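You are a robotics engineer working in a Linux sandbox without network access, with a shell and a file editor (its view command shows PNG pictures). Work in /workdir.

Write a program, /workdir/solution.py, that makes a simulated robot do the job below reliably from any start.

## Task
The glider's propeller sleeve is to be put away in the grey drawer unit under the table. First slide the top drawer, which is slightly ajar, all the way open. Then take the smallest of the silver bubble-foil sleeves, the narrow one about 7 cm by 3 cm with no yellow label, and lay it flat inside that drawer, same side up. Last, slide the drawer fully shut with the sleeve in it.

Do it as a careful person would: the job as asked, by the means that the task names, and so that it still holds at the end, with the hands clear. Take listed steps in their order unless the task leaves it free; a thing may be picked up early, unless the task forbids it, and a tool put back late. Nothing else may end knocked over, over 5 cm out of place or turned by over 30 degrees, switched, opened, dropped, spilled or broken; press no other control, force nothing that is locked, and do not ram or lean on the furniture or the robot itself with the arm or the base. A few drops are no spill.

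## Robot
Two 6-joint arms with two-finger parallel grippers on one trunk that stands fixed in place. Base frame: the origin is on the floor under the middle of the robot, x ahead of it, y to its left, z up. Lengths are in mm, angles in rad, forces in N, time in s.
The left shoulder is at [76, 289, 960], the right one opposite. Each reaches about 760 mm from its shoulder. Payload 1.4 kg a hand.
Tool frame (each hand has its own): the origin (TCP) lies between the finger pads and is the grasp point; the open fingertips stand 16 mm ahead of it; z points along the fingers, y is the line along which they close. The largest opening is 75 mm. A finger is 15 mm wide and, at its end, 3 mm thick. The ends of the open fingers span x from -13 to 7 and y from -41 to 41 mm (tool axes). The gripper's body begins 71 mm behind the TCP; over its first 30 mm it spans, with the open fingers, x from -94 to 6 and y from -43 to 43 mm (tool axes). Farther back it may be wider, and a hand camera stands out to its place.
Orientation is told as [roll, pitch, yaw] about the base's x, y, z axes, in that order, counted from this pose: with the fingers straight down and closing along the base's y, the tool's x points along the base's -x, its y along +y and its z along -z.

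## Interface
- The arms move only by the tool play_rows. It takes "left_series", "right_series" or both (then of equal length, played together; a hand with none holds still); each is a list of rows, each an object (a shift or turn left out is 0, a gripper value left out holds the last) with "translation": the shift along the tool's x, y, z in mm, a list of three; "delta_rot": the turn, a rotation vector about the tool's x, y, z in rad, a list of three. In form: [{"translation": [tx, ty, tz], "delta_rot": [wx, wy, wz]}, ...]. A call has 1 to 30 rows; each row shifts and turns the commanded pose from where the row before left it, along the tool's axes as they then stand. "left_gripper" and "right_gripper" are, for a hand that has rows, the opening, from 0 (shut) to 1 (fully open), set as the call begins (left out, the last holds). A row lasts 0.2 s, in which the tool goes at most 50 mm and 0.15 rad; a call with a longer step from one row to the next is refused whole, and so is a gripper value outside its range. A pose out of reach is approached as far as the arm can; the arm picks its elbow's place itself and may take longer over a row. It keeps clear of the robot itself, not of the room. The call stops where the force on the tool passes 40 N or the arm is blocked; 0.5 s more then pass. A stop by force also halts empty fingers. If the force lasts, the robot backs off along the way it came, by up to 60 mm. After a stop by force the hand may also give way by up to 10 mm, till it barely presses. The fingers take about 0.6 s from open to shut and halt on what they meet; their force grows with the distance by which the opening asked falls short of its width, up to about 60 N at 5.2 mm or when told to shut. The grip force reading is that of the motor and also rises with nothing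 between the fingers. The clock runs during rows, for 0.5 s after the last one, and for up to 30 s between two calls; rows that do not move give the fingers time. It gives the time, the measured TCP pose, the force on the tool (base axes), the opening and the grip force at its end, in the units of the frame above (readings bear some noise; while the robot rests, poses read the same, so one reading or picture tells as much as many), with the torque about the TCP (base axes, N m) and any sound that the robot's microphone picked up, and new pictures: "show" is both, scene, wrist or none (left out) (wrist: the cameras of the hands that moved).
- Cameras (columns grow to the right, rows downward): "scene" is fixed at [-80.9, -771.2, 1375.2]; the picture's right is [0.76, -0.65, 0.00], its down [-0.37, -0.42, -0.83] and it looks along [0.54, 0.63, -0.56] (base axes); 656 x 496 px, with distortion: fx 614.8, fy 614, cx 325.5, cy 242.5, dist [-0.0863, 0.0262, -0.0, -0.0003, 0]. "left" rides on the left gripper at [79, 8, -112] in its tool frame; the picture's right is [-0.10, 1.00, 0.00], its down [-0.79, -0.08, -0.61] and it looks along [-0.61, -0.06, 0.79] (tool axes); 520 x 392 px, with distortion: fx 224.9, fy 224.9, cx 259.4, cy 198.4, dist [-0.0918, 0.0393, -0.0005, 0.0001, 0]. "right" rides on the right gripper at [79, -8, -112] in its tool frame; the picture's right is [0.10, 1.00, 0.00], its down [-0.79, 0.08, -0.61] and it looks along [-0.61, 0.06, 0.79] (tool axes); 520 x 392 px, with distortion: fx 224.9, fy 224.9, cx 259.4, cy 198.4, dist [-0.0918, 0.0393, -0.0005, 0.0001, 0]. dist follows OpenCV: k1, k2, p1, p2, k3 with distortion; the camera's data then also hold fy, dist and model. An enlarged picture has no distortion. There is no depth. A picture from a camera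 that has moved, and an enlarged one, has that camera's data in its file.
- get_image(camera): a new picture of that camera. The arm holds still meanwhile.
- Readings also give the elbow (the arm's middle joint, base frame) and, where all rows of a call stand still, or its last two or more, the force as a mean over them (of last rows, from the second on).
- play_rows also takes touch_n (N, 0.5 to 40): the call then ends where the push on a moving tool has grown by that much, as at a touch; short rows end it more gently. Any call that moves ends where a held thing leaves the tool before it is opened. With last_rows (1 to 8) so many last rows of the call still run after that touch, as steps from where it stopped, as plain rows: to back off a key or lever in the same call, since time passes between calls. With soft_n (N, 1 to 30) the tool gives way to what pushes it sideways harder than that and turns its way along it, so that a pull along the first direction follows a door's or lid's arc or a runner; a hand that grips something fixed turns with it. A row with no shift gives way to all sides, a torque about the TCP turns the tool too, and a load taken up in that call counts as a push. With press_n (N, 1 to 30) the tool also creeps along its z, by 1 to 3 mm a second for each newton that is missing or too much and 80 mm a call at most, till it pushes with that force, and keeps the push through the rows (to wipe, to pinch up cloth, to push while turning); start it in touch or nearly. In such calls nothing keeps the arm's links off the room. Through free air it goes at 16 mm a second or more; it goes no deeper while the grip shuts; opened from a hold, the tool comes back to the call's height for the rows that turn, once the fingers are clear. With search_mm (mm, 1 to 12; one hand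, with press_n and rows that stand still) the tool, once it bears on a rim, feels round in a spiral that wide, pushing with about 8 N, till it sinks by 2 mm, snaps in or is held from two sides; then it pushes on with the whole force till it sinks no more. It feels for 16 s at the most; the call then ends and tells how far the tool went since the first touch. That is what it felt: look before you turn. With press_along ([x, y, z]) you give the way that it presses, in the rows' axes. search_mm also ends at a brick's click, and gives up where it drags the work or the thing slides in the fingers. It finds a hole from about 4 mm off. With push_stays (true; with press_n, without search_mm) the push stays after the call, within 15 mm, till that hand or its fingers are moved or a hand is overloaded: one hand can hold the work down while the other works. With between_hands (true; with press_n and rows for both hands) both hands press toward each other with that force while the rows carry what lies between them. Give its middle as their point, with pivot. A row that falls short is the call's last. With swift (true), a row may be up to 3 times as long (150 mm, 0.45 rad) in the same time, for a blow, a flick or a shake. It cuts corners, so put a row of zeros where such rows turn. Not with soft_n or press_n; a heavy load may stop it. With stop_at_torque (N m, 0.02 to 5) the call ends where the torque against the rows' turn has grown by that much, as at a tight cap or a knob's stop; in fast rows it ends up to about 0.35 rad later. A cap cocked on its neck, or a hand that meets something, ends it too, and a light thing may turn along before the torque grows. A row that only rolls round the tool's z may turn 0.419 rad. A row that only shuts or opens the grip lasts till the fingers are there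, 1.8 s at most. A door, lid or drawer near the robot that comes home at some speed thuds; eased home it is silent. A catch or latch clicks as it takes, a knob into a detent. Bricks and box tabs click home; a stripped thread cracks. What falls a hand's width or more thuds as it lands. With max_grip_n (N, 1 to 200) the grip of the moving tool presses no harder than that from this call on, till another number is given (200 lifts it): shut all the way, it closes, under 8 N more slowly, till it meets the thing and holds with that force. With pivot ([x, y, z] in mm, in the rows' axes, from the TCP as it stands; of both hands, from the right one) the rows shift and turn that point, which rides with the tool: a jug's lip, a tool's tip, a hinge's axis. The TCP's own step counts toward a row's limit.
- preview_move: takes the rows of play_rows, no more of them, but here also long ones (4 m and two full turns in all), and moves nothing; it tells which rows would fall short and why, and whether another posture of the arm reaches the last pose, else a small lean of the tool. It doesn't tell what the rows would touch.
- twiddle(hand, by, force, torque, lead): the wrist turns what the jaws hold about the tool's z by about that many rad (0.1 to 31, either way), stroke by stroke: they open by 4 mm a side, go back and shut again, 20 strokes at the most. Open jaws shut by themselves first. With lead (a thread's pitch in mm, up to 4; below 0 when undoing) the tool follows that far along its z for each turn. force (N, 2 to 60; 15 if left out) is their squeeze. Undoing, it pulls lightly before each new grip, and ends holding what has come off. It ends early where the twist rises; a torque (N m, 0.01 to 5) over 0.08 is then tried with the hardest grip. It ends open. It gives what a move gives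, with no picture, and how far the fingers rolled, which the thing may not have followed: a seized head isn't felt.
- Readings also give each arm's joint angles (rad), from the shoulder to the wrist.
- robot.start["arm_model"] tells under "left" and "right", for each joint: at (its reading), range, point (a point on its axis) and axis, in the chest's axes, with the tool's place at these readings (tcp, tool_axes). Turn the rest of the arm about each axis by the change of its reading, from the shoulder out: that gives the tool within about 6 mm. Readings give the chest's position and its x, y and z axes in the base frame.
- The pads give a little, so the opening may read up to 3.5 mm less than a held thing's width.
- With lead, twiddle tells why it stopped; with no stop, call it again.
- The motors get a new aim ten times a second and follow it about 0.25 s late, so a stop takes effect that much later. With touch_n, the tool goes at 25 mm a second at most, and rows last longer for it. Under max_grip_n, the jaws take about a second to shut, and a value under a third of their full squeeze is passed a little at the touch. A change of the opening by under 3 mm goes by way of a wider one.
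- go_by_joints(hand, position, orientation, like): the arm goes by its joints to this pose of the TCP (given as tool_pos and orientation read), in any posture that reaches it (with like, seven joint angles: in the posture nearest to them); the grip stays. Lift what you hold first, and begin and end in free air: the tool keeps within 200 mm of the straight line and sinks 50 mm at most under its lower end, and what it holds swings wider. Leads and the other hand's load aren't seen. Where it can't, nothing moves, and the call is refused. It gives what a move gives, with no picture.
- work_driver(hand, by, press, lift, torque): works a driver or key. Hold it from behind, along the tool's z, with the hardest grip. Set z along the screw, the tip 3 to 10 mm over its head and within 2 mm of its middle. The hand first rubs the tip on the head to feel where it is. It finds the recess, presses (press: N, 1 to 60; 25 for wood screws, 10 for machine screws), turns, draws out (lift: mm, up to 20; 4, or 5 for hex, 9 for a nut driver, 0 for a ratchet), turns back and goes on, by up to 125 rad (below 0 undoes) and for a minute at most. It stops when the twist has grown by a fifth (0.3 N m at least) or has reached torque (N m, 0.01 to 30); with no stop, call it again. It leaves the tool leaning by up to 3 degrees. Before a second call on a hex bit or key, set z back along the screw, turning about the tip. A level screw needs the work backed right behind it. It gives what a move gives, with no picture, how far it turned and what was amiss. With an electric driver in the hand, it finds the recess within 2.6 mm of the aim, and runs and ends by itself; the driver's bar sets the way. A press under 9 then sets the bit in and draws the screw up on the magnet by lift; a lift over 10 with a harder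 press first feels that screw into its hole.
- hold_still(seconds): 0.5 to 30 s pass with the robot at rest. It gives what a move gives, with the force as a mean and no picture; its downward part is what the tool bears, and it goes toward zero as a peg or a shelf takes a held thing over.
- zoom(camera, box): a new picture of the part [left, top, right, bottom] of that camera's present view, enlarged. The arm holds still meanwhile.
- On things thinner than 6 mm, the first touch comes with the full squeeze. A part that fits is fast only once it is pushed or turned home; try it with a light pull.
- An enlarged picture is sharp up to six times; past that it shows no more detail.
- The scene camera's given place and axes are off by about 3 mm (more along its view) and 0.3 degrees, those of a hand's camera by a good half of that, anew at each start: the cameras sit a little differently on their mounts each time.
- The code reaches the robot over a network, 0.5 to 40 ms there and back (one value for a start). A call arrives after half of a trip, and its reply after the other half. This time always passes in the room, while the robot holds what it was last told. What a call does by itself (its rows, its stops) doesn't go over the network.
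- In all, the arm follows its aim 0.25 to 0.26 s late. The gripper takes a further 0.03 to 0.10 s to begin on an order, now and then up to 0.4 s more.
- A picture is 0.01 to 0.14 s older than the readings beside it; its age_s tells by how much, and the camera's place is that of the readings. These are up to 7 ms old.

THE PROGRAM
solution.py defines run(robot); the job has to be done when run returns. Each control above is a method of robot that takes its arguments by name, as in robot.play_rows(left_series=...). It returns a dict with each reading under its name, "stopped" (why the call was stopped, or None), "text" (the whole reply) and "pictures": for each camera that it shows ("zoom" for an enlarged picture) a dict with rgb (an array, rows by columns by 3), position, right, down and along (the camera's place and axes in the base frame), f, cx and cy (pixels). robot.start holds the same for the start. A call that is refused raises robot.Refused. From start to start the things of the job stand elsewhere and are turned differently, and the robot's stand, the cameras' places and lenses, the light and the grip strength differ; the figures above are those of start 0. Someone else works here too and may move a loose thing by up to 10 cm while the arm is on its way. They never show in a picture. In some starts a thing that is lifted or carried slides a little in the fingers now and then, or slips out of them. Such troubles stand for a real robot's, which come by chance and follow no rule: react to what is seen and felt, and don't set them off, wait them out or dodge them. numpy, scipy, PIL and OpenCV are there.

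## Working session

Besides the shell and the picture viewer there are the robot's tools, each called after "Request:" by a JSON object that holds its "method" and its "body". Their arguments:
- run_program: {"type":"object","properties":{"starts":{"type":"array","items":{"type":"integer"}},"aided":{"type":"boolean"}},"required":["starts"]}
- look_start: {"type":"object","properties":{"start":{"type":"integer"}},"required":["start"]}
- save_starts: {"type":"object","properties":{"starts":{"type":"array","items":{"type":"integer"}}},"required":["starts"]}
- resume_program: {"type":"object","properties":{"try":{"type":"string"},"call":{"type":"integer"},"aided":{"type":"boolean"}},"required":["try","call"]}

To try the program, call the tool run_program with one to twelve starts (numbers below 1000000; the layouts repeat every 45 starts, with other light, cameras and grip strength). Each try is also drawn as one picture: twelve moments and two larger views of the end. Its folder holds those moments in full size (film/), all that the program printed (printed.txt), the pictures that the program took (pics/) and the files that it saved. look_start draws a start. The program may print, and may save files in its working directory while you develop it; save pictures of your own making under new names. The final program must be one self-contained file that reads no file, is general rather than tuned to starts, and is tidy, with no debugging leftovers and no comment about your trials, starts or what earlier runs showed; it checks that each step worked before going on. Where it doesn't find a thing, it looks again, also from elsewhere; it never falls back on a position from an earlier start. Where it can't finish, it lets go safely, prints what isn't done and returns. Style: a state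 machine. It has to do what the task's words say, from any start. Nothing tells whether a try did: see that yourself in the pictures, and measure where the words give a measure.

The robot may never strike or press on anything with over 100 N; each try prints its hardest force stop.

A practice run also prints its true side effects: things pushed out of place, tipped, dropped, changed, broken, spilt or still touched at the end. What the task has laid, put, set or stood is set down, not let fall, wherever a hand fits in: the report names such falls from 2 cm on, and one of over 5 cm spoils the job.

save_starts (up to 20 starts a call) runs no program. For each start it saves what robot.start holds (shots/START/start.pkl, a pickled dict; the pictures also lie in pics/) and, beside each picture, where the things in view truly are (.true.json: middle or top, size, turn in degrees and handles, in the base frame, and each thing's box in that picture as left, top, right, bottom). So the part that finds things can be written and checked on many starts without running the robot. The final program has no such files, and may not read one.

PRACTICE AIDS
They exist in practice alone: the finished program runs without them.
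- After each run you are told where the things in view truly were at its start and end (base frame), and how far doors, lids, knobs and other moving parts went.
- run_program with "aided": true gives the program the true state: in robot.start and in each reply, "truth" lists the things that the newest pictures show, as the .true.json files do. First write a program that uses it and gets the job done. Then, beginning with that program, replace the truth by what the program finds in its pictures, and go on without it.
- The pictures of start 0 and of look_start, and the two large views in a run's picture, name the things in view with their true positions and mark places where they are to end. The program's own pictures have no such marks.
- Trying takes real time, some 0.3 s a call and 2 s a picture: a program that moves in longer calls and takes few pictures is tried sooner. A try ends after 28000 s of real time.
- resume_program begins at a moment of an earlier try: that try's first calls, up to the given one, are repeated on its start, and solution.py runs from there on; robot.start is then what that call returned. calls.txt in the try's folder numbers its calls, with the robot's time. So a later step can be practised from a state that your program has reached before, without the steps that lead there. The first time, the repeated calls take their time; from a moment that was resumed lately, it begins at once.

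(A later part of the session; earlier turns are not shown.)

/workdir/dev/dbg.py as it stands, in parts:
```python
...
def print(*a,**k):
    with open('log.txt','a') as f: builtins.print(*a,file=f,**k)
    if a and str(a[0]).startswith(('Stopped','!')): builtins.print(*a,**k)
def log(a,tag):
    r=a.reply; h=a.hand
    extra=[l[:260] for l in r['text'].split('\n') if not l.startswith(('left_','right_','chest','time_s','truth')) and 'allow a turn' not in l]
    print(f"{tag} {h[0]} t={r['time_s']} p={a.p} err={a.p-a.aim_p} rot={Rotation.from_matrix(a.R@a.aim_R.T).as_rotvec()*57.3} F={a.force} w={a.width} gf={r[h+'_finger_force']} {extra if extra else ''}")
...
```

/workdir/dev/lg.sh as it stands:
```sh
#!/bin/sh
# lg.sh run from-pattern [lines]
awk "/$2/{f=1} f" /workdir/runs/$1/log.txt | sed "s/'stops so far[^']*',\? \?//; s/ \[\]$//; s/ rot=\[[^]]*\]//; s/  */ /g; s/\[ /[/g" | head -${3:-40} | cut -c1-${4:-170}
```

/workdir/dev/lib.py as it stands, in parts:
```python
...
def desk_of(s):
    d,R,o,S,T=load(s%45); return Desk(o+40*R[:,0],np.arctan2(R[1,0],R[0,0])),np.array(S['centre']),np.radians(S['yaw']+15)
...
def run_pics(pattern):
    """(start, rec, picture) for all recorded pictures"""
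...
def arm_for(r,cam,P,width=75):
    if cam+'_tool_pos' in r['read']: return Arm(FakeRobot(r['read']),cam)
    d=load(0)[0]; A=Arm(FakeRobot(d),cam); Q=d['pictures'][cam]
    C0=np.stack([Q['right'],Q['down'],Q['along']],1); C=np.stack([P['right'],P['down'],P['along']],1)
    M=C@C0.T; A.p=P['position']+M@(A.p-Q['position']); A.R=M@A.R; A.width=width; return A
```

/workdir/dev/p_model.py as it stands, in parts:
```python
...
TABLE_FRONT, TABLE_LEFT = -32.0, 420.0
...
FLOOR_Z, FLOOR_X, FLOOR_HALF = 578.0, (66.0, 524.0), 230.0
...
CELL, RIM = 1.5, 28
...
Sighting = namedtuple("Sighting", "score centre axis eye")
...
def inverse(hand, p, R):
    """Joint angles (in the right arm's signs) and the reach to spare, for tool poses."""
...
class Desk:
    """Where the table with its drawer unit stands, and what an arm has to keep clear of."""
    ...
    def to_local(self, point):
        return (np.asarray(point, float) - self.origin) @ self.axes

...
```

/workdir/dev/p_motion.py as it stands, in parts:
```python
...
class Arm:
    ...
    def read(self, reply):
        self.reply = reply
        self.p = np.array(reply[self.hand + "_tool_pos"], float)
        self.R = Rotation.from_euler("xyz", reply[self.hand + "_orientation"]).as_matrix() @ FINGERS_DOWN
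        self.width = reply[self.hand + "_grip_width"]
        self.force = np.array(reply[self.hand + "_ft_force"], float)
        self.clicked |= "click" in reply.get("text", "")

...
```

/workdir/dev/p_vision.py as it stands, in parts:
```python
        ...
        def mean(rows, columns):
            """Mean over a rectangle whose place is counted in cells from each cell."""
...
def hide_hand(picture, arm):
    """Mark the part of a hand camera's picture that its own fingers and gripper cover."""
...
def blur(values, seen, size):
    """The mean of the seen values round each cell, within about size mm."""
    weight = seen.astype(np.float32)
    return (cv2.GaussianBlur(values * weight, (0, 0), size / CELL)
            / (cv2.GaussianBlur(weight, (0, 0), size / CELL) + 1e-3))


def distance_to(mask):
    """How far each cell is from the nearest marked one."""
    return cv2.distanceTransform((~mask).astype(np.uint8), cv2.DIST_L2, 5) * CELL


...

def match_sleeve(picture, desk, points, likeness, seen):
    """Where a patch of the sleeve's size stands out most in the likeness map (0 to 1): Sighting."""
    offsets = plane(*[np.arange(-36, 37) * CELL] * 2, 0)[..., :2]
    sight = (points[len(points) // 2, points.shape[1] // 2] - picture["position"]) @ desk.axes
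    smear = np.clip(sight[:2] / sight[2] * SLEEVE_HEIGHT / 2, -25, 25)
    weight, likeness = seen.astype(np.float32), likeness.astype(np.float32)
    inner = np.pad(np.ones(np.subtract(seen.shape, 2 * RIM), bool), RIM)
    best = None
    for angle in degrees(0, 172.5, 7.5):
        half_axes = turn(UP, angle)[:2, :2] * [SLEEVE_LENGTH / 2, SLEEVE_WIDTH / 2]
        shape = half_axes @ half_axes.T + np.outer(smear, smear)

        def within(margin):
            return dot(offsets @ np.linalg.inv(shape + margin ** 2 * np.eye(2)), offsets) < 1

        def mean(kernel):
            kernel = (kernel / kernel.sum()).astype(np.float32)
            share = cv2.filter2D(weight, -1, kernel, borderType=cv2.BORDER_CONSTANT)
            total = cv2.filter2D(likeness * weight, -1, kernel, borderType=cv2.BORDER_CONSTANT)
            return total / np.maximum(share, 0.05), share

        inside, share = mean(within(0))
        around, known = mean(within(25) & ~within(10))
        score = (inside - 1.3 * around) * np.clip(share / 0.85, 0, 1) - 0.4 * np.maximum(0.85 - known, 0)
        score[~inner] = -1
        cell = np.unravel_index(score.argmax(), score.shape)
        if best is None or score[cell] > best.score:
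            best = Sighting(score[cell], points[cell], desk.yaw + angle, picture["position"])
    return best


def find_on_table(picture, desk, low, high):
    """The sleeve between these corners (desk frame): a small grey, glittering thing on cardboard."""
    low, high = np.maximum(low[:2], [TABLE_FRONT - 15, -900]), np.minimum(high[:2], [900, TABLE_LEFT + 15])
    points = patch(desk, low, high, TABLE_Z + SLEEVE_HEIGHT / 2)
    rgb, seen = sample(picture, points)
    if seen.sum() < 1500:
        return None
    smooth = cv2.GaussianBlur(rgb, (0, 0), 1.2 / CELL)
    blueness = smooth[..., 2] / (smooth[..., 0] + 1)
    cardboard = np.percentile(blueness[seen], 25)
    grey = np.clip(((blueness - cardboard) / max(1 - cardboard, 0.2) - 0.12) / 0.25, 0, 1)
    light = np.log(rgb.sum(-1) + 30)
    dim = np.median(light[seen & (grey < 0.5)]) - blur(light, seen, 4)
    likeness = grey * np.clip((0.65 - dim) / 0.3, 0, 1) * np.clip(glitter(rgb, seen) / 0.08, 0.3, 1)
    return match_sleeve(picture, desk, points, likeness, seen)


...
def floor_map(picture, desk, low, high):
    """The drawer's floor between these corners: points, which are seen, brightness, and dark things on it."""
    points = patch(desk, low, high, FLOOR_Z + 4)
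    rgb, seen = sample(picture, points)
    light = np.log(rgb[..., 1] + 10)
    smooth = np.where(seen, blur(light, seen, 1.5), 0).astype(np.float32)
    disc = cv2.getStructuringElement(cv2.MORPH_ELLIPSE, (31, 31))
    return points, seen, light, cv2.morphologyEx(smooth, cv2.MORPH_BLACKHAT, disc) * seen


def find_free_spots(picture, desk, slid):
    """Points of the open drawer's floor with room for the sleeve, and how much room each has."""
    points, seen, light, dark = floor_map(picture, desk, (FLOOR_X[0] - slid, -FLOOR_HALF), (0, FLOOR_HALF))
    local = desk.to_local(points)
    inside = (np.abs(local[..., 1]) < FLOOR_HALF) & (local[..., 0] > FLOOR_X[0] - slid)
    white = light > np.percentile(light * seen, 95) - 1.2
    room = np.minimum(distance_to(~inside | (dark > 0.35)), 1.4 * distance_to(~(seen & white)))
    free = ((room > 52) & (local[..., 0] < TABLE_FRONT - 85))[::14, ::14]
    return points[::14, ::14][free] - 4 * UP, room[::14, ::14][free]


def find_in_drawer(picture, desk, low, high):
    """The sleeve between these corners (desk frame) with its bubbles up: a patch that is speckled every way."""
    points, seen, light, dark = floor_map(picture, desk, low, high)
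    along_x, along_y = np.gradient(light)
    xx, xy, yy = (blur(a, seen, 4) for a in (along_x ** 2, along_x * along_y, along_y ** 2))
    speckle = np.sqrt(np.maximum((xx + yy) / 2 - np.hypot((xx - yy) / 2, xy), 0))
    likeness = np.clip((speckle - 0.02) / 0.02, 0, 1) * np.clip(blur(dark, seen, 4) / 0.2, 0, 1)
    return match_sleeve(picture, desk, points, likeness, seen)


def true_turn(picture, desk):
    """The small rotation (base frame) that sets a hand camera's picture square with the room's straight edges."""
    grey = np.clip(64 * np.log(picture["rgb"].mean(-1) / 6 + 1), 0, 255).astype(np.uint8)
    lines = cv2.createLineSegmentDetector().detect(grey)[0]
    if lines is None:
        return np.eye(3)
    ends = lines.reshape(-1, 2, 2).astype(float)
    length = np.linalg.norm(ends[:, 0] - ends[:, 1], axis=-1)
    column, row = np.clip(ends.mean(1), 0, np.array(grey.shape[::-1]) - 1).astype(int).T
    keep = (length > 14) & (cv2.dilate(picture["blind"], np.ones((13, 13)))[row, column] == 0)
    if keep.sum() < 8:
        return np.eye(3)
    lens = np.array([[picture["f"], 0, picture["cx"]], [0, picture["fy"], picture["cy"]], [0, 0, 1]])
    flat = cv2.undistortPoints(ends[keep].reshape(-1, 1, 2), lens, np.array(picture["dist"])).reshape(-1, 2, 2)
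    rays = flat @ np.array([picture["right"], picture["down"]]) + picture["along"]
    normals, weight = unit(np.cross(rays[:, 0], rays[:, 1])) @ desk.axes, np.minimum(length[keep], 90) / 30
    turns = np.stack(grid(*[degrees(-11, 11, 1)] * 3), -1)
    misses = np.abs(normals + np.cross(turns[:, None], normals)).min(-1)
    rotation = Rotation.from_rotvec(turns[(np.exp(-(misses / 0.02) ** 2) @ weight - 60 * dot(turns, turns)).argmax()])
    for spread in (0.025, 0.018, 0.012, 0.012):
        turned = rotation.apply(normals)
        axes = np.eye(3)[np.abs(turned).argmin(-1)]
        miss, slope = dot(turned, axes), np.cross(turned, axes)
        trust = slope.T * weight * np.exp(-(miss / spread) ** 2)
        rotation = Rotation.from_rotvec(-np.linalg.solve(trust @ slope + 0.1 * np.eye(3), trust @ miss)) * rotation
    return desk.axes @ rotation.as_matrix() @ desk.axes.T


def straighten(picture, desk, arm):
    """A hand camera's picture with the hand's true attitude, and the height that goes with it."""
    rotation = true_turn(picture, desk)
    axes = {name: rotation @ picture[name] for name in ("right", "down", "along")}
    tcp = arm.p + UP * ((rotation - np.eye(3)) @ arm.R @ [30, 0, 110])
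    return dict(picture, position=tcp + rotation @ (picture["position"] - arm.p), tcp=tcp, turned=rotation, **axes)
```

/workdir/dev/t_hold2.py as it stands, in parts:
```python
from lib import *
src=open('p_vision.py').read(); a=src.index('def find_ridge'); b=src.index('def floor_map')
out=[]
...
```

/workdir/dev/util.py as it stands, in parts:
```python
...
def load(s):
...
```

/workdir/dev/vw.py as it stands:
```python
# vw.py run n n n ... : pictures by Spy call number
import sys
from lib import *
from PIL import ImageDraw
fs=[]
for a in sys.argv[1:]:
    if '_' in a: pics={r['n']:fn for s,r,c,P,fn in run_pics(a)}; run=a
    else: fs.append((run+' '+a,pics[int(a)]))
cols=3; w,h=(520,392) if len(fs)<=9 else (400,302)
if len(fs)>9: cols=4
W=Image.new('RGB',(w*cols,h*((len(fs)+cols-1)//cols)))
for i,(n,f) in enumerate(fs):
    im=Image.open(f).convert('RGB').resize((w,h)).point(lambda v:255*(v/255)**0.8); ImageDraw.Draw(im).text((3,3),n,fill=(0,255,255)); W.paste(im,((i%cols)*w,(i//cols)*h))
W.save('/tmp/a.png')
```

```bash
cd /workdir/dev; ./lg.sh 024_start41 "== approach" 62 260 | grep -v "^ 1r.*gf=0.[0-9] $"
```

```text
== approach slid 445
 plan_grasp left [680.4 172.5 816.4] head -40 pitch 46 roll 0
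 22r l t=92.8 p=[683.8 175.2 868.2] err=[3.4 2.7 9.8] F=[12.8 -0.3 1.9] w=75.1 gf=0.0 
 pic 65 approach ['scene'] ([680.0, 166.0, 804.0], -82.0, 0) 445.0
 match_sleeve 0.74 [682.6 167.8 804.5] 98 elev 33
 pic 66 approach ['left'] ([680.0, 166.0, 804.0], -82.0, 0) 445.0
 true_turn [2. -7.5 -0.7]
 match_sleeve 0.71 [669.1 184.3 804.5] 98 elev 35
 fuse [676.8 176.8 804.5]
 jaw tilt 7.1
== touch_down slid 445
 7r l t=95.3 p=[676. 178.9 830.7] err=[2.9 -1. 14.3] F=[-3.7 0.6 0.8] w=75.1 gf=0.1 
 pic 74 touch_down ['left'] ([680.0, 166.0, 804.0], -82.0, 0) 445.0
 true_turn [2.4 -6.7 -1.2]
 jaw tilt 0.0
 match_sleeve 0.87 [686.3 168.3 804.5] 98 elev 10
== pick_up slid 445
 8r l t=106.2 p=[680.9 179.1 806.1] err=[7.8 -0.8 15.7] F=[-0.5 -0.3 2.4] w=24.5 gf=13.6 
 7r l t=108.1 p=[664.4 180.8 826.4] err=[-8.7 0.9 -32. ] F=[4.7 -0.3 -2.7] w=24.5 gf=12.7 
== lay_down slid 445
 plan_carry 60 spots; [271.7 127.8 594.6] head -10 pitch 48 roll 0
 29r l t=109.4 p=[669.2 177.2 845.5] err=[250.7 135.5 205.9] F=[8.9 -0.9 -0.3] w=13.9 gf=0.0 ['stopped in row 1 (left hand): the held thing left the tool; the commanded pose is now the measured one']
 3r l t=110.5 p=[672.8 178. 860.2] err=[4.7 0.7 14.9] F=[-13.4 1.4 -0.4] w=50.0 gf=0.0 
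 7r l t=112.5 p=[651. 180.9 904.5] err=[-0.3 2. -5.4] F=[-1.3 -0.5 -2.7] w=50.0 gf=0.0 
== search_drawer slid 445
 13r l t=116.5 p=[349.3 -64.6 841.7] err=[-3.7 2.7 -6.7] F=[-5.2 6.5 -2.4] w=75.1 gf=0.0 
 pic 83 search_drawer ['left'] ([687.0, 182.0, 804.0], -20.0, 0) 445.0
 true_turn [6.5 2.3 -2.7]
 match_sleeve 0.68 [321. -49.2 582. ] 98 elev 81
== approach slid 445
 plan_grasp right [321.1 -50.2 594.3] head 98 pitch 82 roll 0
 19r l t=122.0 p=[145. 298.6 988.4] err=[3.1 -1.3 1.4] F=[-0.6 2.5 3.3] w=75.1 gf=0.0 
 20r r t=126.6 p=[324.1 -49.9 642.5] err=[3. 0.3 6.2] F=[-3.2 -3.3 3. ] w=55.8 gf=0.0 
 pic 86 approach ['right'] ([687.0, 182.0, 804.0], -20.0, 0) 445.0
 match_sleeve 0.67 [420. -56.6 582. ] 83 elev 55
 fuse [420. -56.6 582. ]
 jaw tilt -0.5
== approach slid 445
 plan_grasp right [419.9 -57.6 594.3] head 83 pitch 82 roll 0
 5r r t=128.7 p=[423.4 -52.6 644.2] err=[3.5 5. 7.9] F=[-5.7 -3.4 3.5] w=55.8 gf=0.0 
 pic 88 approach ['right'] ([687.0, 182.0, 804.0], -20.0, 0) 445.0
 match_sleeve 0.69 [453.1 -110.5 582. ] 75 elev 73
 fuse [453.1 -110.5 582. ]
 jaw tilt -0.5
== approach slid 445
 plan_grasp right [452.6 -112.4 594.8] head 75 pitch 74 roll 0
 3r r t=130.2 p=[452.3 -111.3 635.6] err=[-0.3 1.1 -1.2] F=[2. 1.8 -2.1] w=55.8 gf=0.1 
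 pic 90 approach ['right'] ([687.0, 182.0, 804.0], -20.0, 0) 445.0
 match_sleeve 0.57 [573.2 -182.3 582. ] 75 elev 44
 match_sleeve 0.36 [434.1 -135.6 582. ] 8 elev 60
 fuse None
== search_drawer slid 445
 17r r t=134.6 p=[399.5 -84.2 860.1] err=[1.5 2.2 5.1] F=[-5.7 -3. -0.3] w=74.5 gf=0.0 
 pic 92 search_drawer ['right'] ([687.0, 182.0, 804.0], -20.0, 0) 445.0
 true_turn [-1.3 1.5 -0.5]
```

```bash
cd /workdir/dev; python3 vw.py 024_start41 83 86 92 024_start36 $(grep "pic .* lay_down" ../runs/024_start36/log.txt | awk '{print $2}') 024_start4 $(grep "pic .* lay_down" ../runs/024_start4/log.txt | awk '{print $2}') 024_start5 $(grep "pic .* lay_down" ../runs/024_start5/log.txt | awk '{print $2}'); grep -A1 "pic .* lay_down" ../runs/02[34]*/log.txt | grep match | cut -c9-90
```

```text
023_start20/log.txt-    match_sleeve 0.67 [542.2 -19.4 582. ] -7 elev 29
023_start36/log.txt-    match_sleeve 0.65 [450.5  72.9 582. ] 30 elev 31
023_start6/log.txt-    match_sleeve 0.79 [509.8 -60.6 582. ] 15 elev 32
024_start1/log.txt-    match_sleeve 0.58 [489.   -6.3 582. ] 128 elev 36
024_start15/log.txt-    match_sleeve 0.68 [535.1 -33.  582. ] 15 elev 30
024_start21/log.txt-    match_sleeve 0.69 [454.8   1.3 582. ] 150 elev 28
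024_start36/log.txt-    match_sleeve 0.67 [434.   72.9 582. ] 22 elev 30
024_start4/log.txt-    match_sleeve 0.59 [545.8  -6.1 582. ] -30 elev 30
024_start5/log.txt-    match_sleeve 0.70 [458.4  20.7 582. ] 135 elev 32
024_start8/log.txt-    match_sleeve 0.70 [446.3  -3.3 582. ] 15 elev 33
```

View /tmp/a.png

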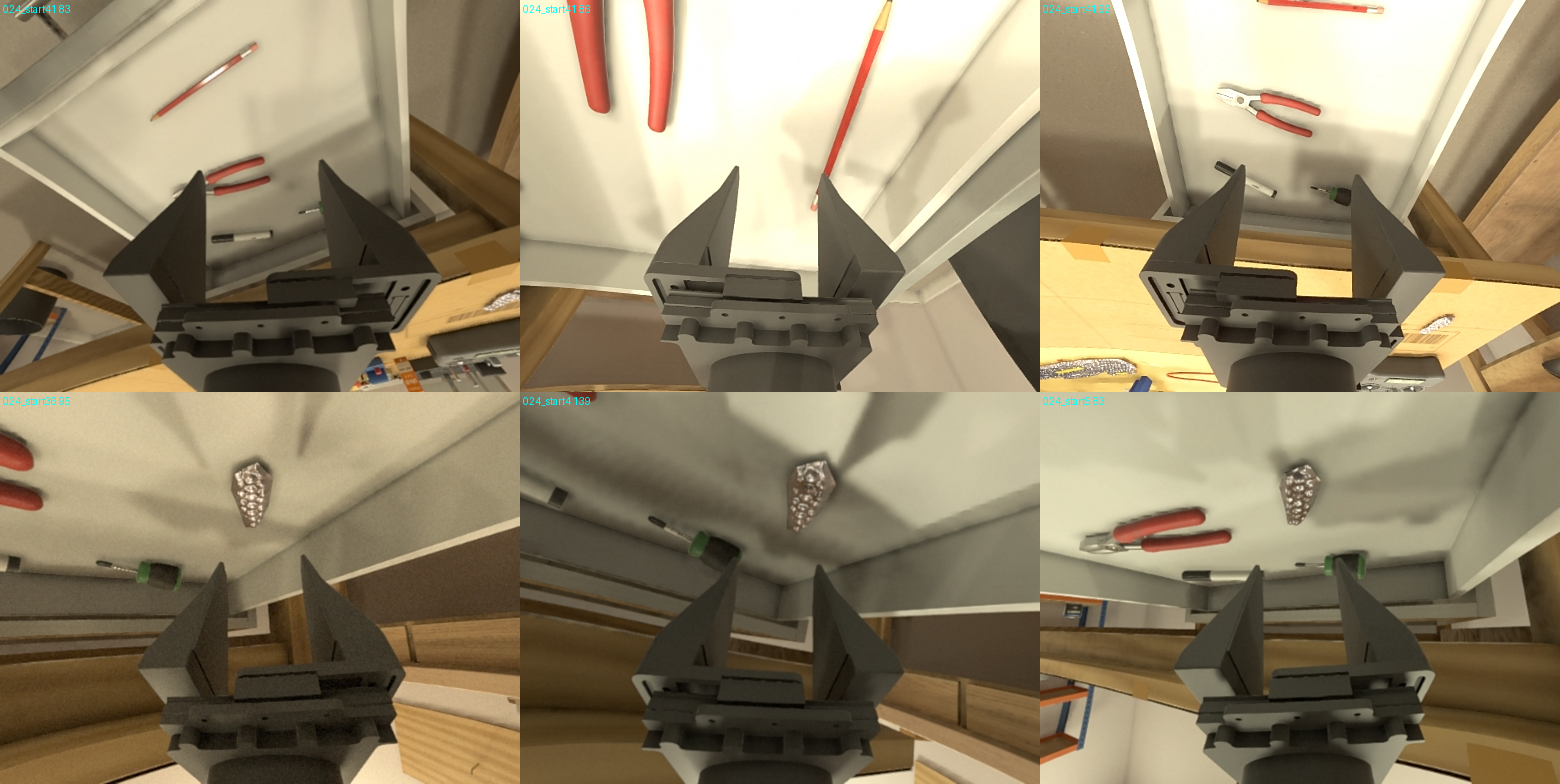

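```bash
cd /workdir/dev; cat > /tmp/mkd.py <<'E'
import sys; sys.path.insert(0,'/workdir/dev')
from lib import *
out=[]
for s,r,c,P,fn in itertools.chain(run_pics('01[3-9]*'),run_pics('02*')):
    if c=='scene': continue
    desk=desk_of(s)[0]; A=arm_for(r,c,P); l=desk.to_local(A.p)
    if l[0]>TABLE_FRONT-20 or r['tag']=='hold_handle': continue
    d=r['truth'].get('top table drawer unit drawer'); t=r['truth'].get('padded propeller sleeve')
    if not d or d['now']<400: continue
    P=hide_hand(P,A)
    if r['tag'] in('inspect_drawer','search_drawer'): P=straighten(P,desk,A)
    cen=np.array(t['centre']) if t and t['centre'][2]<700 else None
    out.append((f"{fn.split('/')[3][:3]}_{s} {r['n']} {r['tag'][:6]}",P,desk.origin,desk.yaw,d['now'],cen,t and t['tilt']))
pickle.dump(out,open('/tmp/floors.pkl','wb')); print(len(out),sum(o[5] is not None for o in out))
E
python3 /tmp/mkd.py
python3 - <<'E'
def sub(f,a,b):
    s=open(f).read(); assert s.count(a)==1,(f,a,s.count(a)); open(f,'w').write(s.replace(a,b))
s=open('p_vision.py').read(); a=s.index('def find_in_drawer'); b=s.index('def true_turn')
s=s[:a]+'''def find_in_drawer(picture, desk, low, high):
    """The sleeve between these corners (desk frame) with its bubbles up: a grey, speckled patch by itself."""
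    points, seen, rgb, dark = floor_map(picture, desk, low, high)
    along_x, along_y = np.gradient(np.log(rgb[..., 1] + 10))
    xx, xy, yy = (blur(a, seen, 4) for a in (along_x ** 2, along_x * along_y, along_y ** 2))
    speckle = np.sqrt(np.maximum((xx + yy) / 2 - np.hypot((xx - yy) / 2, xy), 0))
    redness = blur(np.log((rgb[..., 0] + 10) / (rgb[..., 1] + 10)), seen, 1.5)
    redness -= np.median(redness[seen]) if seen.any() else 0
    coloured = (distance_to(seen & ((redness > 0.5) | (redness < -0.2))) < 8)
    likeness = np.clip((speckle - 0.015) / 0.015, 0, 1) * np.clip((blur(dark, seen, 2.5) - 0.08) / 0.15, 0, 1) * ~coloured
    return match_sleeve(picture, desk, points, likeness, seen, np.maximum(likeness, 2 * coloured))


'''+s[b:]
s=s.replace('''points, which are seen, brightness, and dark things on it."""''','''points, which are seen, their colour and darkness."""''')
s=s.replace('''    light = np.log(rgb[..., 1] + 10)
    smooth = np.where(seen, blur(light, seen, 1.5), 0)''','''    smooth = np.where(seen, blur(np.log(rgb[..., 1] + 10), seen, 1.5), 0)''')
s=s.replace("return points, seen, light, cv2.morph","return points, seen, rgb, cv2.morph")
s=s.replace("points, seen, light, dark = floor_map(picture, desk, (FLOOR_X","points, seen, rgb, dark = floor_map(picture, desk, (FLOOR_X")
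s=s.replace("white = light > np.percentile(light * seen, 95) - 1.2","white = rgb[..., 1] + 10 > 0.3 * np.percentile(rgb[..., 1] * seen + 10, 95)")
s=s.replace('''def match_sleeve(picture, desk, points, likeness, seen):
    """Where a patch of the sleeve's size stands out most in the likeness map (0 to 1): Sighting."""''','''def match_sleeve(picture, desk, points, likeness, seen, clutter):
    """Where a patch of the sleeve's size has most likeness (0 to 1) and least clutter round it: Sighting."""''')
s=s.replace("weight, likeness = seen.astype(np.float32), likeness.astype(np.float32)","weight = seen.astype(np.float32)")
s=s.replace("def mean(kernel):\n            kernel","def mean(values, kernel):\n            kernel").replace("cv2.filter2D(likeness * weight, -1","cv2.filter2D(np.float32(values) * weight, -1")
s=s.replace("mean(within(0))","mean(likeness, within(0))").replace("mean(within(25) & ~within(10))","mean(clutter, within(25) & ~within(10))")
s=s.replace("return match_sleeve(picture, desk, points, likeness, seen)\n","return match_sleeve(picture, desk, points, likeness, seen, likeness)\n")
open('p_vision.py','w').write(s)
E
cat > t_floor2.py <<'E'
from lib import *
from multiprocessing import Pool
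D=pickle.load(open('/tmp/floors.pkl','rb'))
def one(i):
    n,P,o,yaw,slid,cen,tilt=D[i]; desk=Desk(o,yaw)
    f=find_in_drawer(P,desk,(FLOOR_X[0]-slid,-FLOOR_HALF),(FLOOR_X[1]-slid,FLOOR_HALF))
    return n,f.score,None if cen is None else np.linalg.norm(f.centre-cen),tilt,(desk.to_local(f.centre)+[slid,0,0]).round()[:2]
if __name__=='__main__':
    with Pool(2) as p: R=p.map(one,range(len(D)))
    print('NEG',[(n,round(float(s),2),l.tolist()) for n,s,d,t,l in sorted(R,key=lambda r:-r[1]) if d is None][:6])
    print('POS',[(n,round(float(s),2),round(d),t) for n,s,d,t,l in sorted(R,key=lambda r:r[1]) if d is not None])
E
python3 t_floor2.py
```

```text
Traceback (most recent call last):
  File "/tmp/mkd.py", line 6, in <module>
    desk=desk_of(s)[0]; A=arm_for(r,c,P); l=desk.to_local(A.p)
                          ~~~~~~~^^^^^^^
  File "/workdir/dev/lib.py", line 25, in arm_for
    d=load(0)[0]; A=Arm(FakeRobot(d),cam); Q=d['pictures'][cam]
                    ~~~^^^^^^^^^^^^^^^^^^
  File "/workdir/dev/p_motion.py", line 60, in __init__
    self.read(robot.start)
    ~~~~~~~~~^^^^^^^^^^^^^
  File "/workdir/dev/p_motion.py", line 67, in read
    self.p = np.array(reply[self.hand + "_tool_pos"], float)
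                      ~~~~~^^^^^^^^^^^^^^^^^^^^^^^^^
KeyError: 'zoom_tool_pos'
Traceback (most recent call last):
  File "/workdir/dev/t_floor2.py", line 3, in <module>
    D=pickle.load(open('/tmp/floors.pkl','rb'))
                  ~~~~^^^^^^^^^^^^^^^^^^^^^^^^
FileNotFoundError: [Errno 2] No such file or directory: '/tmp/floors.pkl'
```

```bash
cd /workdir/dev; sed -i "s/if c=='scene': continue/if c not in HANDS: continue/" /tmp/mkd.py; cp /tmp/mkd.py mkd.py; python3 mkd.py && python3 t_floor2.py
```

```text
80 38
NEG [('024_1 40 inspec', 0.8, [410.0, -120.0]), ('013_6 42 inspec', 0.77, [422.0, -140.0]), ('019_36 100 find_s', 0.77, [405.0, -107.0]), ('022_20 43 inspec', 0.62, [423.0, -134.0]), ('023_20 42 inspec', 0.62, [422.0, -135.0]), ('013_7 24 inspec', 0.58, [418.0, -120.0])]
POS [('013_6 56 lay_do', 0.17, 197, 178), ('013_17 46 lay_do', 0.29, 895, 0), ('013_17 40 lay_do', 0.29, 764, 90), ('013_17 47 lay_do', 0.34, 896, 0), ('013_7 45 lay_do', 0.58, 16, 0), ('019_9 89 hold_w', 0.58, 25, 0), ('024_4 139 lay_do', 0.59, 177, 0), ('013_7 40 lay_do', 0.6, 48, 3), ('013_6 61 lay_do', 0.6, 12, 178), ('022_2 105 touch_', 0.6, 14, 0), ('013_32 74 lay_do', 0.61, 256, 4), ('013_3 60 lay_do', 0.62, 50, 1), ('023_20 66 lay_do', 0.63, 25, 0), ('013_32 79 lay_do', 0.65, 26, 0), ('013_32 80 lay_do', 0.7, 5, 0), ('013_6 60 lay_do', 0.7, 11, 178), ('019_9 87 lay_do', 0.71, 15, 0), ('024_1 69 lay_do', 0.72, 209, 0), ('022_17 75 lay_do', 0.72, 7, 0), ('013_3 65 lay_do', 0.73, 6, 0), ('013_7 46 lay_do', 0.74, 8, 0), ('024_15 97 lay_do', 0.74, 5, 0), ('023_36 95 lay_do', 0.74, 4, 0), ('024_21 82 lay_do', 0.77, 5, 0), ('024_36 95 lay_do', 0.77, 6, 0), ('013_3 66 lay_do', 0.78, 5, 0), ('024_21 84 hold_w', 0.79, 6, 0), ('022_2 118 lay_do', 0.8, 8, 0), ('022_36 98 lay_do', 0.8, 5, 0), ('024_5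 83 lay_do', 0.81, 8, 0), ('023_6 69 lay_do', 0.82, 11, 0), ('022_2 99 approa', 0.82, 10, 0), ('023_36 97 hold_w', 0.85, 18, 0), ('022_2 96 search', 0.85, 4, 0), ('024_36 97 hold_w', 0.86, 18, 0), ('024_8 93 lay_do', 0.87, 9, 0), ('022_36 100 hold_w', 0.87, 18, 0), ('024_5 85 hold_w', 0.95, 23, 0)]/workdir/dev/p_vision.py:155: RuntimeWarning: overflow encountered in multiply
  return cv2.distanceTransform((~mask).astype(np.uint8), cv2.DIST_L2, 5) * CELL
/workdir/dev/p_vision.py:155: RuntimeWarning: overflow encountered in multiply
  return cv2.distanceTransform((~mask).astype(np.uint8), cv2.DIST_L2, 5) * CELL
```

```bash
cd /workdir/dev; python3 - <<'E'
s=open('p_vision.py').read()
s=s.replace("    coloured = (distance_to(seen & ((redness > 0.5) | (redness < -0.2))) < 8)\n","    other = distance_to(seen & ((redness > 0.5) | (redness < -0.2) | (blur(dark, seen, 3) > 1.25))) < 8\n")
s=s.replace("* ~coloured","* ~other").replace("2 * coloured","2 * other")
s=s.replace("return cv2.distanceTransform((~mask).astype(np.uint8), cv2.DIST_L2, 5) * CELL","return np.minimum(cv2.distanceTransform((~mask).astype(np.uint8), cv2.DIST_L2, 5), 1e4) * CELL")
open('p_vision.py','w').write(s)
E
sed -i 's/if d is not None\])/if d is not None and (s<0.7 or d>30)])/' t_floor2.py; python3 t_floor2.py; sed -i 's/> 1.25/> 1.05/' p_vision.py; python3 t_floor2.py
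```

```text
NEG [('013_6 42 inspec', 0.77, [422.0, -140.0]), ('019_36 100 find_s', 0.77, [405.0, -107.0]), ('022_20 43 inspec', 0.62, [423.0, -134.0]), ('023_20 42 inspec', 0.62, [422.0, -135.0]), ('013_7 24 inspec', 0.58, [418.0, -120.0]), ('024_41 90 approa', 0.54, [429.0, -88.0])]
POS [('013_6 56 lay_do', 0.17, 197, 178), ('013_17 46 lay_do', 0.29, 895, 0), ('013_17 40 lay_do', 0.29, 764, 90), ('013_17 47 lay_do', 0.34, 896, 0), ('013_32 74 lay_do', 0.52, 205, 4), ('013_7 45 lay_do', 0.58, 16, 0), ('019_9 89 hold_w', 0.58, 25, 0), ('024_4 139 lay_do', 0.59, 177, 0), ('013_7 40 lay_do', 0.6, 48, 3), ('013_6 61 lay_do', 0.6, 12, 178), ('022_2 105 touch_', 0.6, 14, 0), ('013_3 60 lay_do', 0.61, 50, 1), ('023_20 66 lay_do', 0.63, 25, 0), ('013_32 79 lay_do', 0.65, 26, 0), ('013_32 80 lay_do', 0.7, 5, 0), ('013_6 60 lay_do', 0.7, 11, 178), ('024_1 69 lay_do', 0.72, 209, 0)]
NEG [('024_41 90 approa', 0.54, [429.0, -88.0]), ('024_8 57 inspec', 0.52, [518.0, -16.0]), ('024_4 45 inspec', 0.51, [276.0, -131.0]), ('019_6 41 inspec', 0.49, [268.0, -134.0]), ('023_6 40 inspec', 0.49, [268.0, -132.0]), ('022_6 44 inspec', 0.49, [268.0, -132.0])]
POS [('013_6 56 lay_do', 0.17, 197, 178), ('013_17 46 lay_do', 0.29, 895, 0), ('013_17 40 lay_do', 0.29, 764, 90), ('013_17 47 lay_do', 0.34, 896, 0), ('013_32 74 lay_do', 0.52, 205, 4), ('013_7 40 lay_do', 0.53, 48, 3), ('024_1 69 lay_do', 0.57, 21, 0), ('013_7 45 lay_do', 0.58, 16, 0), ('019_9 89 hold_w', 0.58, 25, 0), ('024_4 139 lay_do', 0.59, 177, 0), ('013_6 61 lay_do', 0.6, 12, 178), ('022_2 105 touch_', 0.6, 14, 0), ('013_3 60 lay_do', 0.61, 51, 1), ('023_20 66 lay_do', 0.63, 25, 0), ('013_32 79 lay_do', 0.65, 26, 0), ('013_32 80 lay_do', 0.7, 5, 0), ('013_6 60 lay_do', 0.7, 11, 178)]
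```

```bash
cd /workdir/dev; ./lg.sh 024_start4 "== find_sleeve" 170 150 | grep -v "^ 1r.*gf=[0-9.]* $" | grep -v "true_turn\|jaw tilt\|pic .*scene" | sed 's/ F=\[[^]]*\]//; s/ gf=[0-9.]*//; s/ slid 445//' | head -105
```

```text
== find_sleeve
 25r l t=75.4 p=[145.5 297.7 989.9] err=[3.6 -2.2 2.9] w=75.0 
 match_sleeve 0.86 [742.2 51.4 804.5] -30 elev 52
== approach
 plan_grasp None
 plan_rake left [749.9 73.2 809.1] head -0 pitch 28 roll -75 pull [-125.9 -125.9 0. ]
 24r l t=81.4 p=[748.9 75.9 855.1] err=[-1. 2.7 4. ] w=0.0 
 match_sleeve 0.00 [781.8 -80.3 804.5] -23 elev 46
 pic 50 approach ['left'] ([744.0, 49.0, 804.0], -30.0, 0) 445.0
 match_sleeve 0.85 [748.6 51.4 804.5] -30 elev 35
 fuse [745.9 50.2 804.5]
== touch_down
 6r l t=83.5 p=[756. 72.3 822.1] err=[2.4 0.3 13. ] w=0.0 
== rake
 20r l t=90.1 p=[644.1 -43.6 822.2] err=[16.4 10.2 16.1] w=0.0 
 9r l t=92.5 p=[629.3 -51.3 869.6] err=[1.6 2.5 -9.5] w=0.0 
 pic 57 rake ['left'] ([725.0, -2.0, 804.0], 29.0, 0) 445.0
 match_sleeve 0.78 [734.3 -0.7 804.5] 30 elev 21
== approach
 plan_grasp None
 plan_rake left [756.5 36.6 809.1] head -4 pitch 28 roll -75 pull [-118.8 -118.8 0. ]
 9r l t=95.3 p=[755.4 35.3 849.6] err=[-1.1 -1.3 -1.5] w=0.0 
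 match_sleeve 0.00 [829.8 -5.5 804.5] -38 elev 48
 pic 60 approach ['left'] ([725.0, -2.0, 804.0], 29.0, 0) 445.0
 match_sleeve 0.85 [747. -2.9 804.5] 30 elev 33
 fuse [740.9 -4.4 804.5]
== approach
 plan_grasp None
 plan_rake None
 plan_grasp right [734.3 -5. 811.6] head 6 pitch 18 roll 0
 26r l t=101.5 p=[145.8 300.1 990.4] err=[3.9 0.2 3.4] w=0.0 
 26r r t=107.3 p=[740.6 -5.5 925.4] err=[6.3 -0.5 28.3] w=75.0 
 match_sleeve 0.32 [734.8 4. 804.5] 37 elev 50
 pic 64 approach ['right'] ([725.0, -2.0, 804.0], 29.0, 0) 445.0
 match_sleeve 0.03 [773.7 133.2 804.5] 120 elev 20
 fuse None
== find_sleeve
 26r r t=113.4 p=[145.8 -301.3 989.4] err=[3.9 -1.2 2.4] w=75.0 
 match_sleeve 0.84 [722.8 -1.5 804.5] 30 elev 50
== approach
 plan_grasp None
 plan_rake left [747.5 42.8 809.1] head -34 pitch 28 roll 75 pull [-111.7 -111.7 0. ]
 25r l t=119.6 p=[747.2 45.8 858.2] err=[-0.3 3. 7.1] w=0.0 
 match_sleeve 0.01 [780.5 -111.1 804.5] -15 elev 45
 pic 69 approach ['left'] ([724.0, -2.0, 804.0], 29.0, 0) 445.0
 match_sleeve 0.34 [781.8 109.5 804.5] -45 elev 42
 match_sleeve 0.24 [745.7 -15.4 804.5] 22 elev 25
 fuse None
== find_sleeve
 25r l t=125.6 p=[145.9 299.2 991.7] err=[4. -0.7 4.7] w=0.0 
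 match_sleeve 0.83 [722.8 -1.5 804.5] 30 elev 50
== approach
 plan_grasp None
 plan_rake left [747.5 42.8 809.1] head -34 pitch 28 roll 75 pull [-111.7 -111.7 0. ]
 25r l t=131.8 p=[750. 45.8 857.6] err=[2.5 3. 6.5] w=0.0 
 match_sleeve 0.01 [784.8 -106.9 804.5] -8 elev 45
 pic 74 approach ['left'] ([724.0, -2.0, 804.0], 29.0, 0) 445.0
 match_sleeve 0.33 [782.8 108.5 804.5] -45 elev 42
 match_sleeve 0.15 [733. -11.1 804.5] -30 elev 26
 fuse [722.8 -1.5 804.5]
== touch_down
 6r l t=134.0 p=[751.5 44. 826.2] err=[4. 1.2 17.1] w=0.0 
== rake
 18r l t=140.2 p=[655.8 -56.6 826.9] err=[20. 12.3 20.8] w=0.0 
 9r l t=142.5 p=[638.5 -65.8 868.2] err=[2.7 3.1 -10.9] w=0.0 
 pic 81 rake ['left'] ([716.0, -42.0, 804.0], 23.0, 0) 445.0
 match_sleeve 0.75 [726. -72.2 804.5] 22 elev 29
== approach
 plan_grasp None
 plan_rake right [738.5 -40.9 810.4] head 39 pitch 34 roll -75 pull [-89. -154.2 0. ]
 24r l t=148.4 p=[147. 301.6 991.2] err=[5.1 1.7 4.2] w=0.0 
 24r r t=153.7 p=[751.4 -44.8 894.1] err=[12.9 -3.9 41.7] w=0.0 
 match_sleeve 0.43 [723. -33. 804.5] -0 elev 49
 pic 85 approach ['right'] ([716.0, -42.0, 804.0], 23.0, 0) 445.0
 match_sleeve 0.00 [678.8 24.6 804.5] -45 elev 33
 match_sleeve 0.00 [690.6 -72. 804.5] -45 elev 52
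 fuse None
== find_sleeve
 24r r t=159.6 p=[145.8 -301.9 990. ] err=[3.9 -1.8 3. ] w=0.0 
 match_sleeve 0.84 [715.2 -40.7 804.5] 22 elev 49
== approach
 plan_grasp None
 plan_rake right [728.1 -9.9 808.9] head 42 pitch 34 roll -90 pull [-84. -145.5 0. ]
 25r r t=165.9 p=[729.3 -12.4 860.3] err=[1.2 -2.5 9.4] w=0.0 
 match_sleeve 0.00 [735.6 4.8 804.5] 105 elev 50
 pic 90 approach ['right'] ([716.0, -42.0, 804.0], 24.0, 0) 445.0
 match_sleeve 0.71 [723.9 -2.6 804.5] 30 elev 44
 fuse [723.7 -16. 804.5]
== approach
 plan_grasp None
 plan_rake left [734.5 26.9 808.9] head -5 pitch 34 roll -90 pull [-89. -154.2 0. ]
 25r r t=172.1 p=[146. -302.6 990.1] err=[4.1 -2.5 3.1] w=0.0 
 25r l t=177.6 p=[736.2 28.5 859.4] err=[1.7 1.6 8.5] w=0.0 
 match_sleeve 0.00 [781.1 -129.5 804.5] -23 elev 45
 pic 94 approach ['left'] ([716.0, -42.0, 804.0], 24.0, 0) 445.0
 match_sleeve 0.63 [720. -44.3 804.5] 22 elev 53
 fuse [720.4 -44.4 804.5]
== touch_down
 8r l t=180.2 p=[734.4 -0.2 822. ] err=[3.2 1.3 13.1] w=0.0 
== rake
 20r l t=186.8 p=[647.4 -146.5 827. ] err=[12.9 2.2 20.8] w=0.0 
 9r l t=189.1 p=[632.4 -144.4 864.2] err=[0.2 2.3 -13.3] w=0.0 
 pic 101 rake ['left'] ([637.0, -143.0, 804.0], -34.0, 0) 445.0
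 match_sleeve 0.87 [645.2 -145.8 804.5] -38 elev 42
== approach
```

```bash
cd /workdir/dev; ./lg.sh 024_start4 "pic 101" 44 250 | grep -v "true_turn\|jaw tilt\|pic .*scene" | sed 's/ gf=[0-9.]*//; s/ slid 445//' | sed -n '3,34p'
```

```text
== approach
 plan_grasp right [641. -143.2 816.4] head -32 pitch 46 roll 0
 26r l t=195.1 p=[144.2 299.7 990.7] err=[2.3 -0.2 3.7] F=[0.7 1.3 2.2] w=0.0 
 22r r t=200.2 p=[645.1 -144.7 862.4] err=[4.1 -1.5 4. ] F=[-13.4 -7.3 -0.3] w=74.5 
 match_sleeve 0.54 [626.1 -135.1 804.5] -23 elev 46
 pic 105 approach ['right'] ([636.0, -144.0, 804.0], -32.0, 0) 445.0
 match_sleeve 0.75 [705.6 -153.6 804.5] -30 elev 26
 fuse [705.6 -153.6 804.5]
== approach
 plan_grasp right [693.8 -149.5 816.4] head -0 pitch 46 roll 0
 6r r t=202.3 p=[698.4 -147.7 868.8] err=[4.6 1.8 10.4] F=[-13.2 -4.1 -0.3] w=74.5 
 match_sleeve 0.78 [630.4 -137.2 804.5] -30 elev 46
 pic 108 approach ['right'] ([636.0, -144.0, 804.0], -32.0, 0) 445.0
 match_sleeve 0.73 [712.1 -130.3 804.5] -30 elev 32
 fuse [712.1 -130.3 804.5]
== touch_down
 8r r t=203.7 p=[693.1 -145.6 846.3] err=[-6.3 -19.1 30. ] F=[-8.7 -2.1 -1.6] w=74.5 ['stopped in row 3 (right hand): the force on the tool passed its limit at 40 N (the readings are from after the stop); the commanded pose is now the measured
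 1r r t=204.4 p=[684.5 -147.6 825.8] err=[-8.6 -2. -15.5] F=[14.4 4.9 -0.4] w=74.5
 1r r t=205.1 p=[691.4 -145.8 837. ] err=[-1.7 -0.2 0.7] F=[11.1 3.2 2.1] w=74.5
 1r r t=205.9 p=[690.1 -146.1 836.9] err=[-3. -0.5 5.6] F=[12.6 2.9 1.3] w=74.5
 1r r t=206.6 p=[689.3 -146.6 835.8] err=[-3.8 -1. 9.5] F=[10.9 3.6 5.7] w=74.5
 1r r t=207.3 p=[691.3 -145.5 835.9] err=[-1.8 0.1 14.6] F=[10.7 4. 4.9] w=74.5
 pic 115 touch_down ['right'] ([636.0, -144.0, 804.0], -32.0, 0) 445.0
 match_sleeve 0.75 [652.4 -114. 804.5] -30 elev 31
 5r r t=209.5 p=[698.2 -142.6 838.1] err=[2.6 -15. -5.5] F=[-2.7 -0.2 -5.1] w=74.5 ['stopped in row 5 (right hand): the force on the tool passed its limit at 40 N (the readings are from after the stop); the commanded pose is now the measured o
== approach
 plan_grasp right [648. -112. 816.4] head -24 pitch 46 roll 0
 5r r t=211.8 p=[646.4 -113.5 849.9] err=[-1.6 -1.5 -8.5] F=[13.3 5.6 -0.2] w=74.5
 match_sleeve 0.04 [666.4 -13. 804.5] 112 elev 51
 pic 120 approach ['right'] ([636.0, -144.0, 804.0], -32.0, 0) 445.0
 match_sleeve 0.82 [671. -139.2 804.5] -30 elev 26
```

```bash
cd /workdir/dev; grep -A2 "pic \(64\|85\|90\|105\|108\|115\|120\) " ../runs/024_start4/log.txt | grep "true_turn" | tr '\n' ' '; ./lg.sh 024_start4 "pic 120" 30 150 | grep "turn\|tilt\|match\|fuse"; python3 vw.py 024_start4 90 105 108; python3 - <<'E'
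import sys; sys.path.insert(0,'/workdir/dev')
from lib import *
for s,r,c,P,fn in run_pics('024_start4'):
    if c=='right' and r['n'] in (64,85,90,105,108,115,120):
        A=arm_for(r,c,P); print(r['n'],np.round(r['read']['right_joint angles'],2),inverse('right',A.p,A.R)[1].round(1))
E
```

```text
    true_turn [-2.4  5.3  2.9]     true_turn [-4.9  9.2  1.9]     true_turn [-4.   4.7  1.9]     true_turn [-4.   8.5  1.9]     true_turn [-3.1  7.2  2.6]     true_turn [-2.2  5.2  3.4]     true_turn [-3.3  6.4  2.1]  true_turn [-3.3 6.4 2.1]
 match_sleeve 0.82 [671. -139.2 804.5] -30 elev 26
 fuse [654.2 -131.2 804.5]
 jaw tilt -6.1
 true_turn [-3.4 6. 2.5]
 jaw tilt -0.1
 match_sleeve 0.86 [647.5 -138.6 804.5] -30 elev 19
 true_turn [-3.1 5.9 2.6]
 jaw tilt 0.1
 match_sleeve 0.88 [647.1 -139.6 804.5] -30 elev 19
64 [0.5 1.3 0.  0.4 0.1 1.9 0.1] 2.0
85 [ 0.3  1.3  0.   0.5  0.3  1.3 -1.5] 5.5
90 [ 0.4  1.3  0.   0.7  0.2  1.3 -1.8] 13.3
105 [0.4 1.1 0.  0.6 0.8 2.1 0.8] 10.1
108 [0.3 1.2 0.  0.5 0.6 1.8 0.2] 4.5
115 [0.3 1.2 0.  0.6 0.6 1.8 0.2] 8.0
120 [0.4 1.2 0.  0.6 0.8 2.1 0.7] 6.2
```

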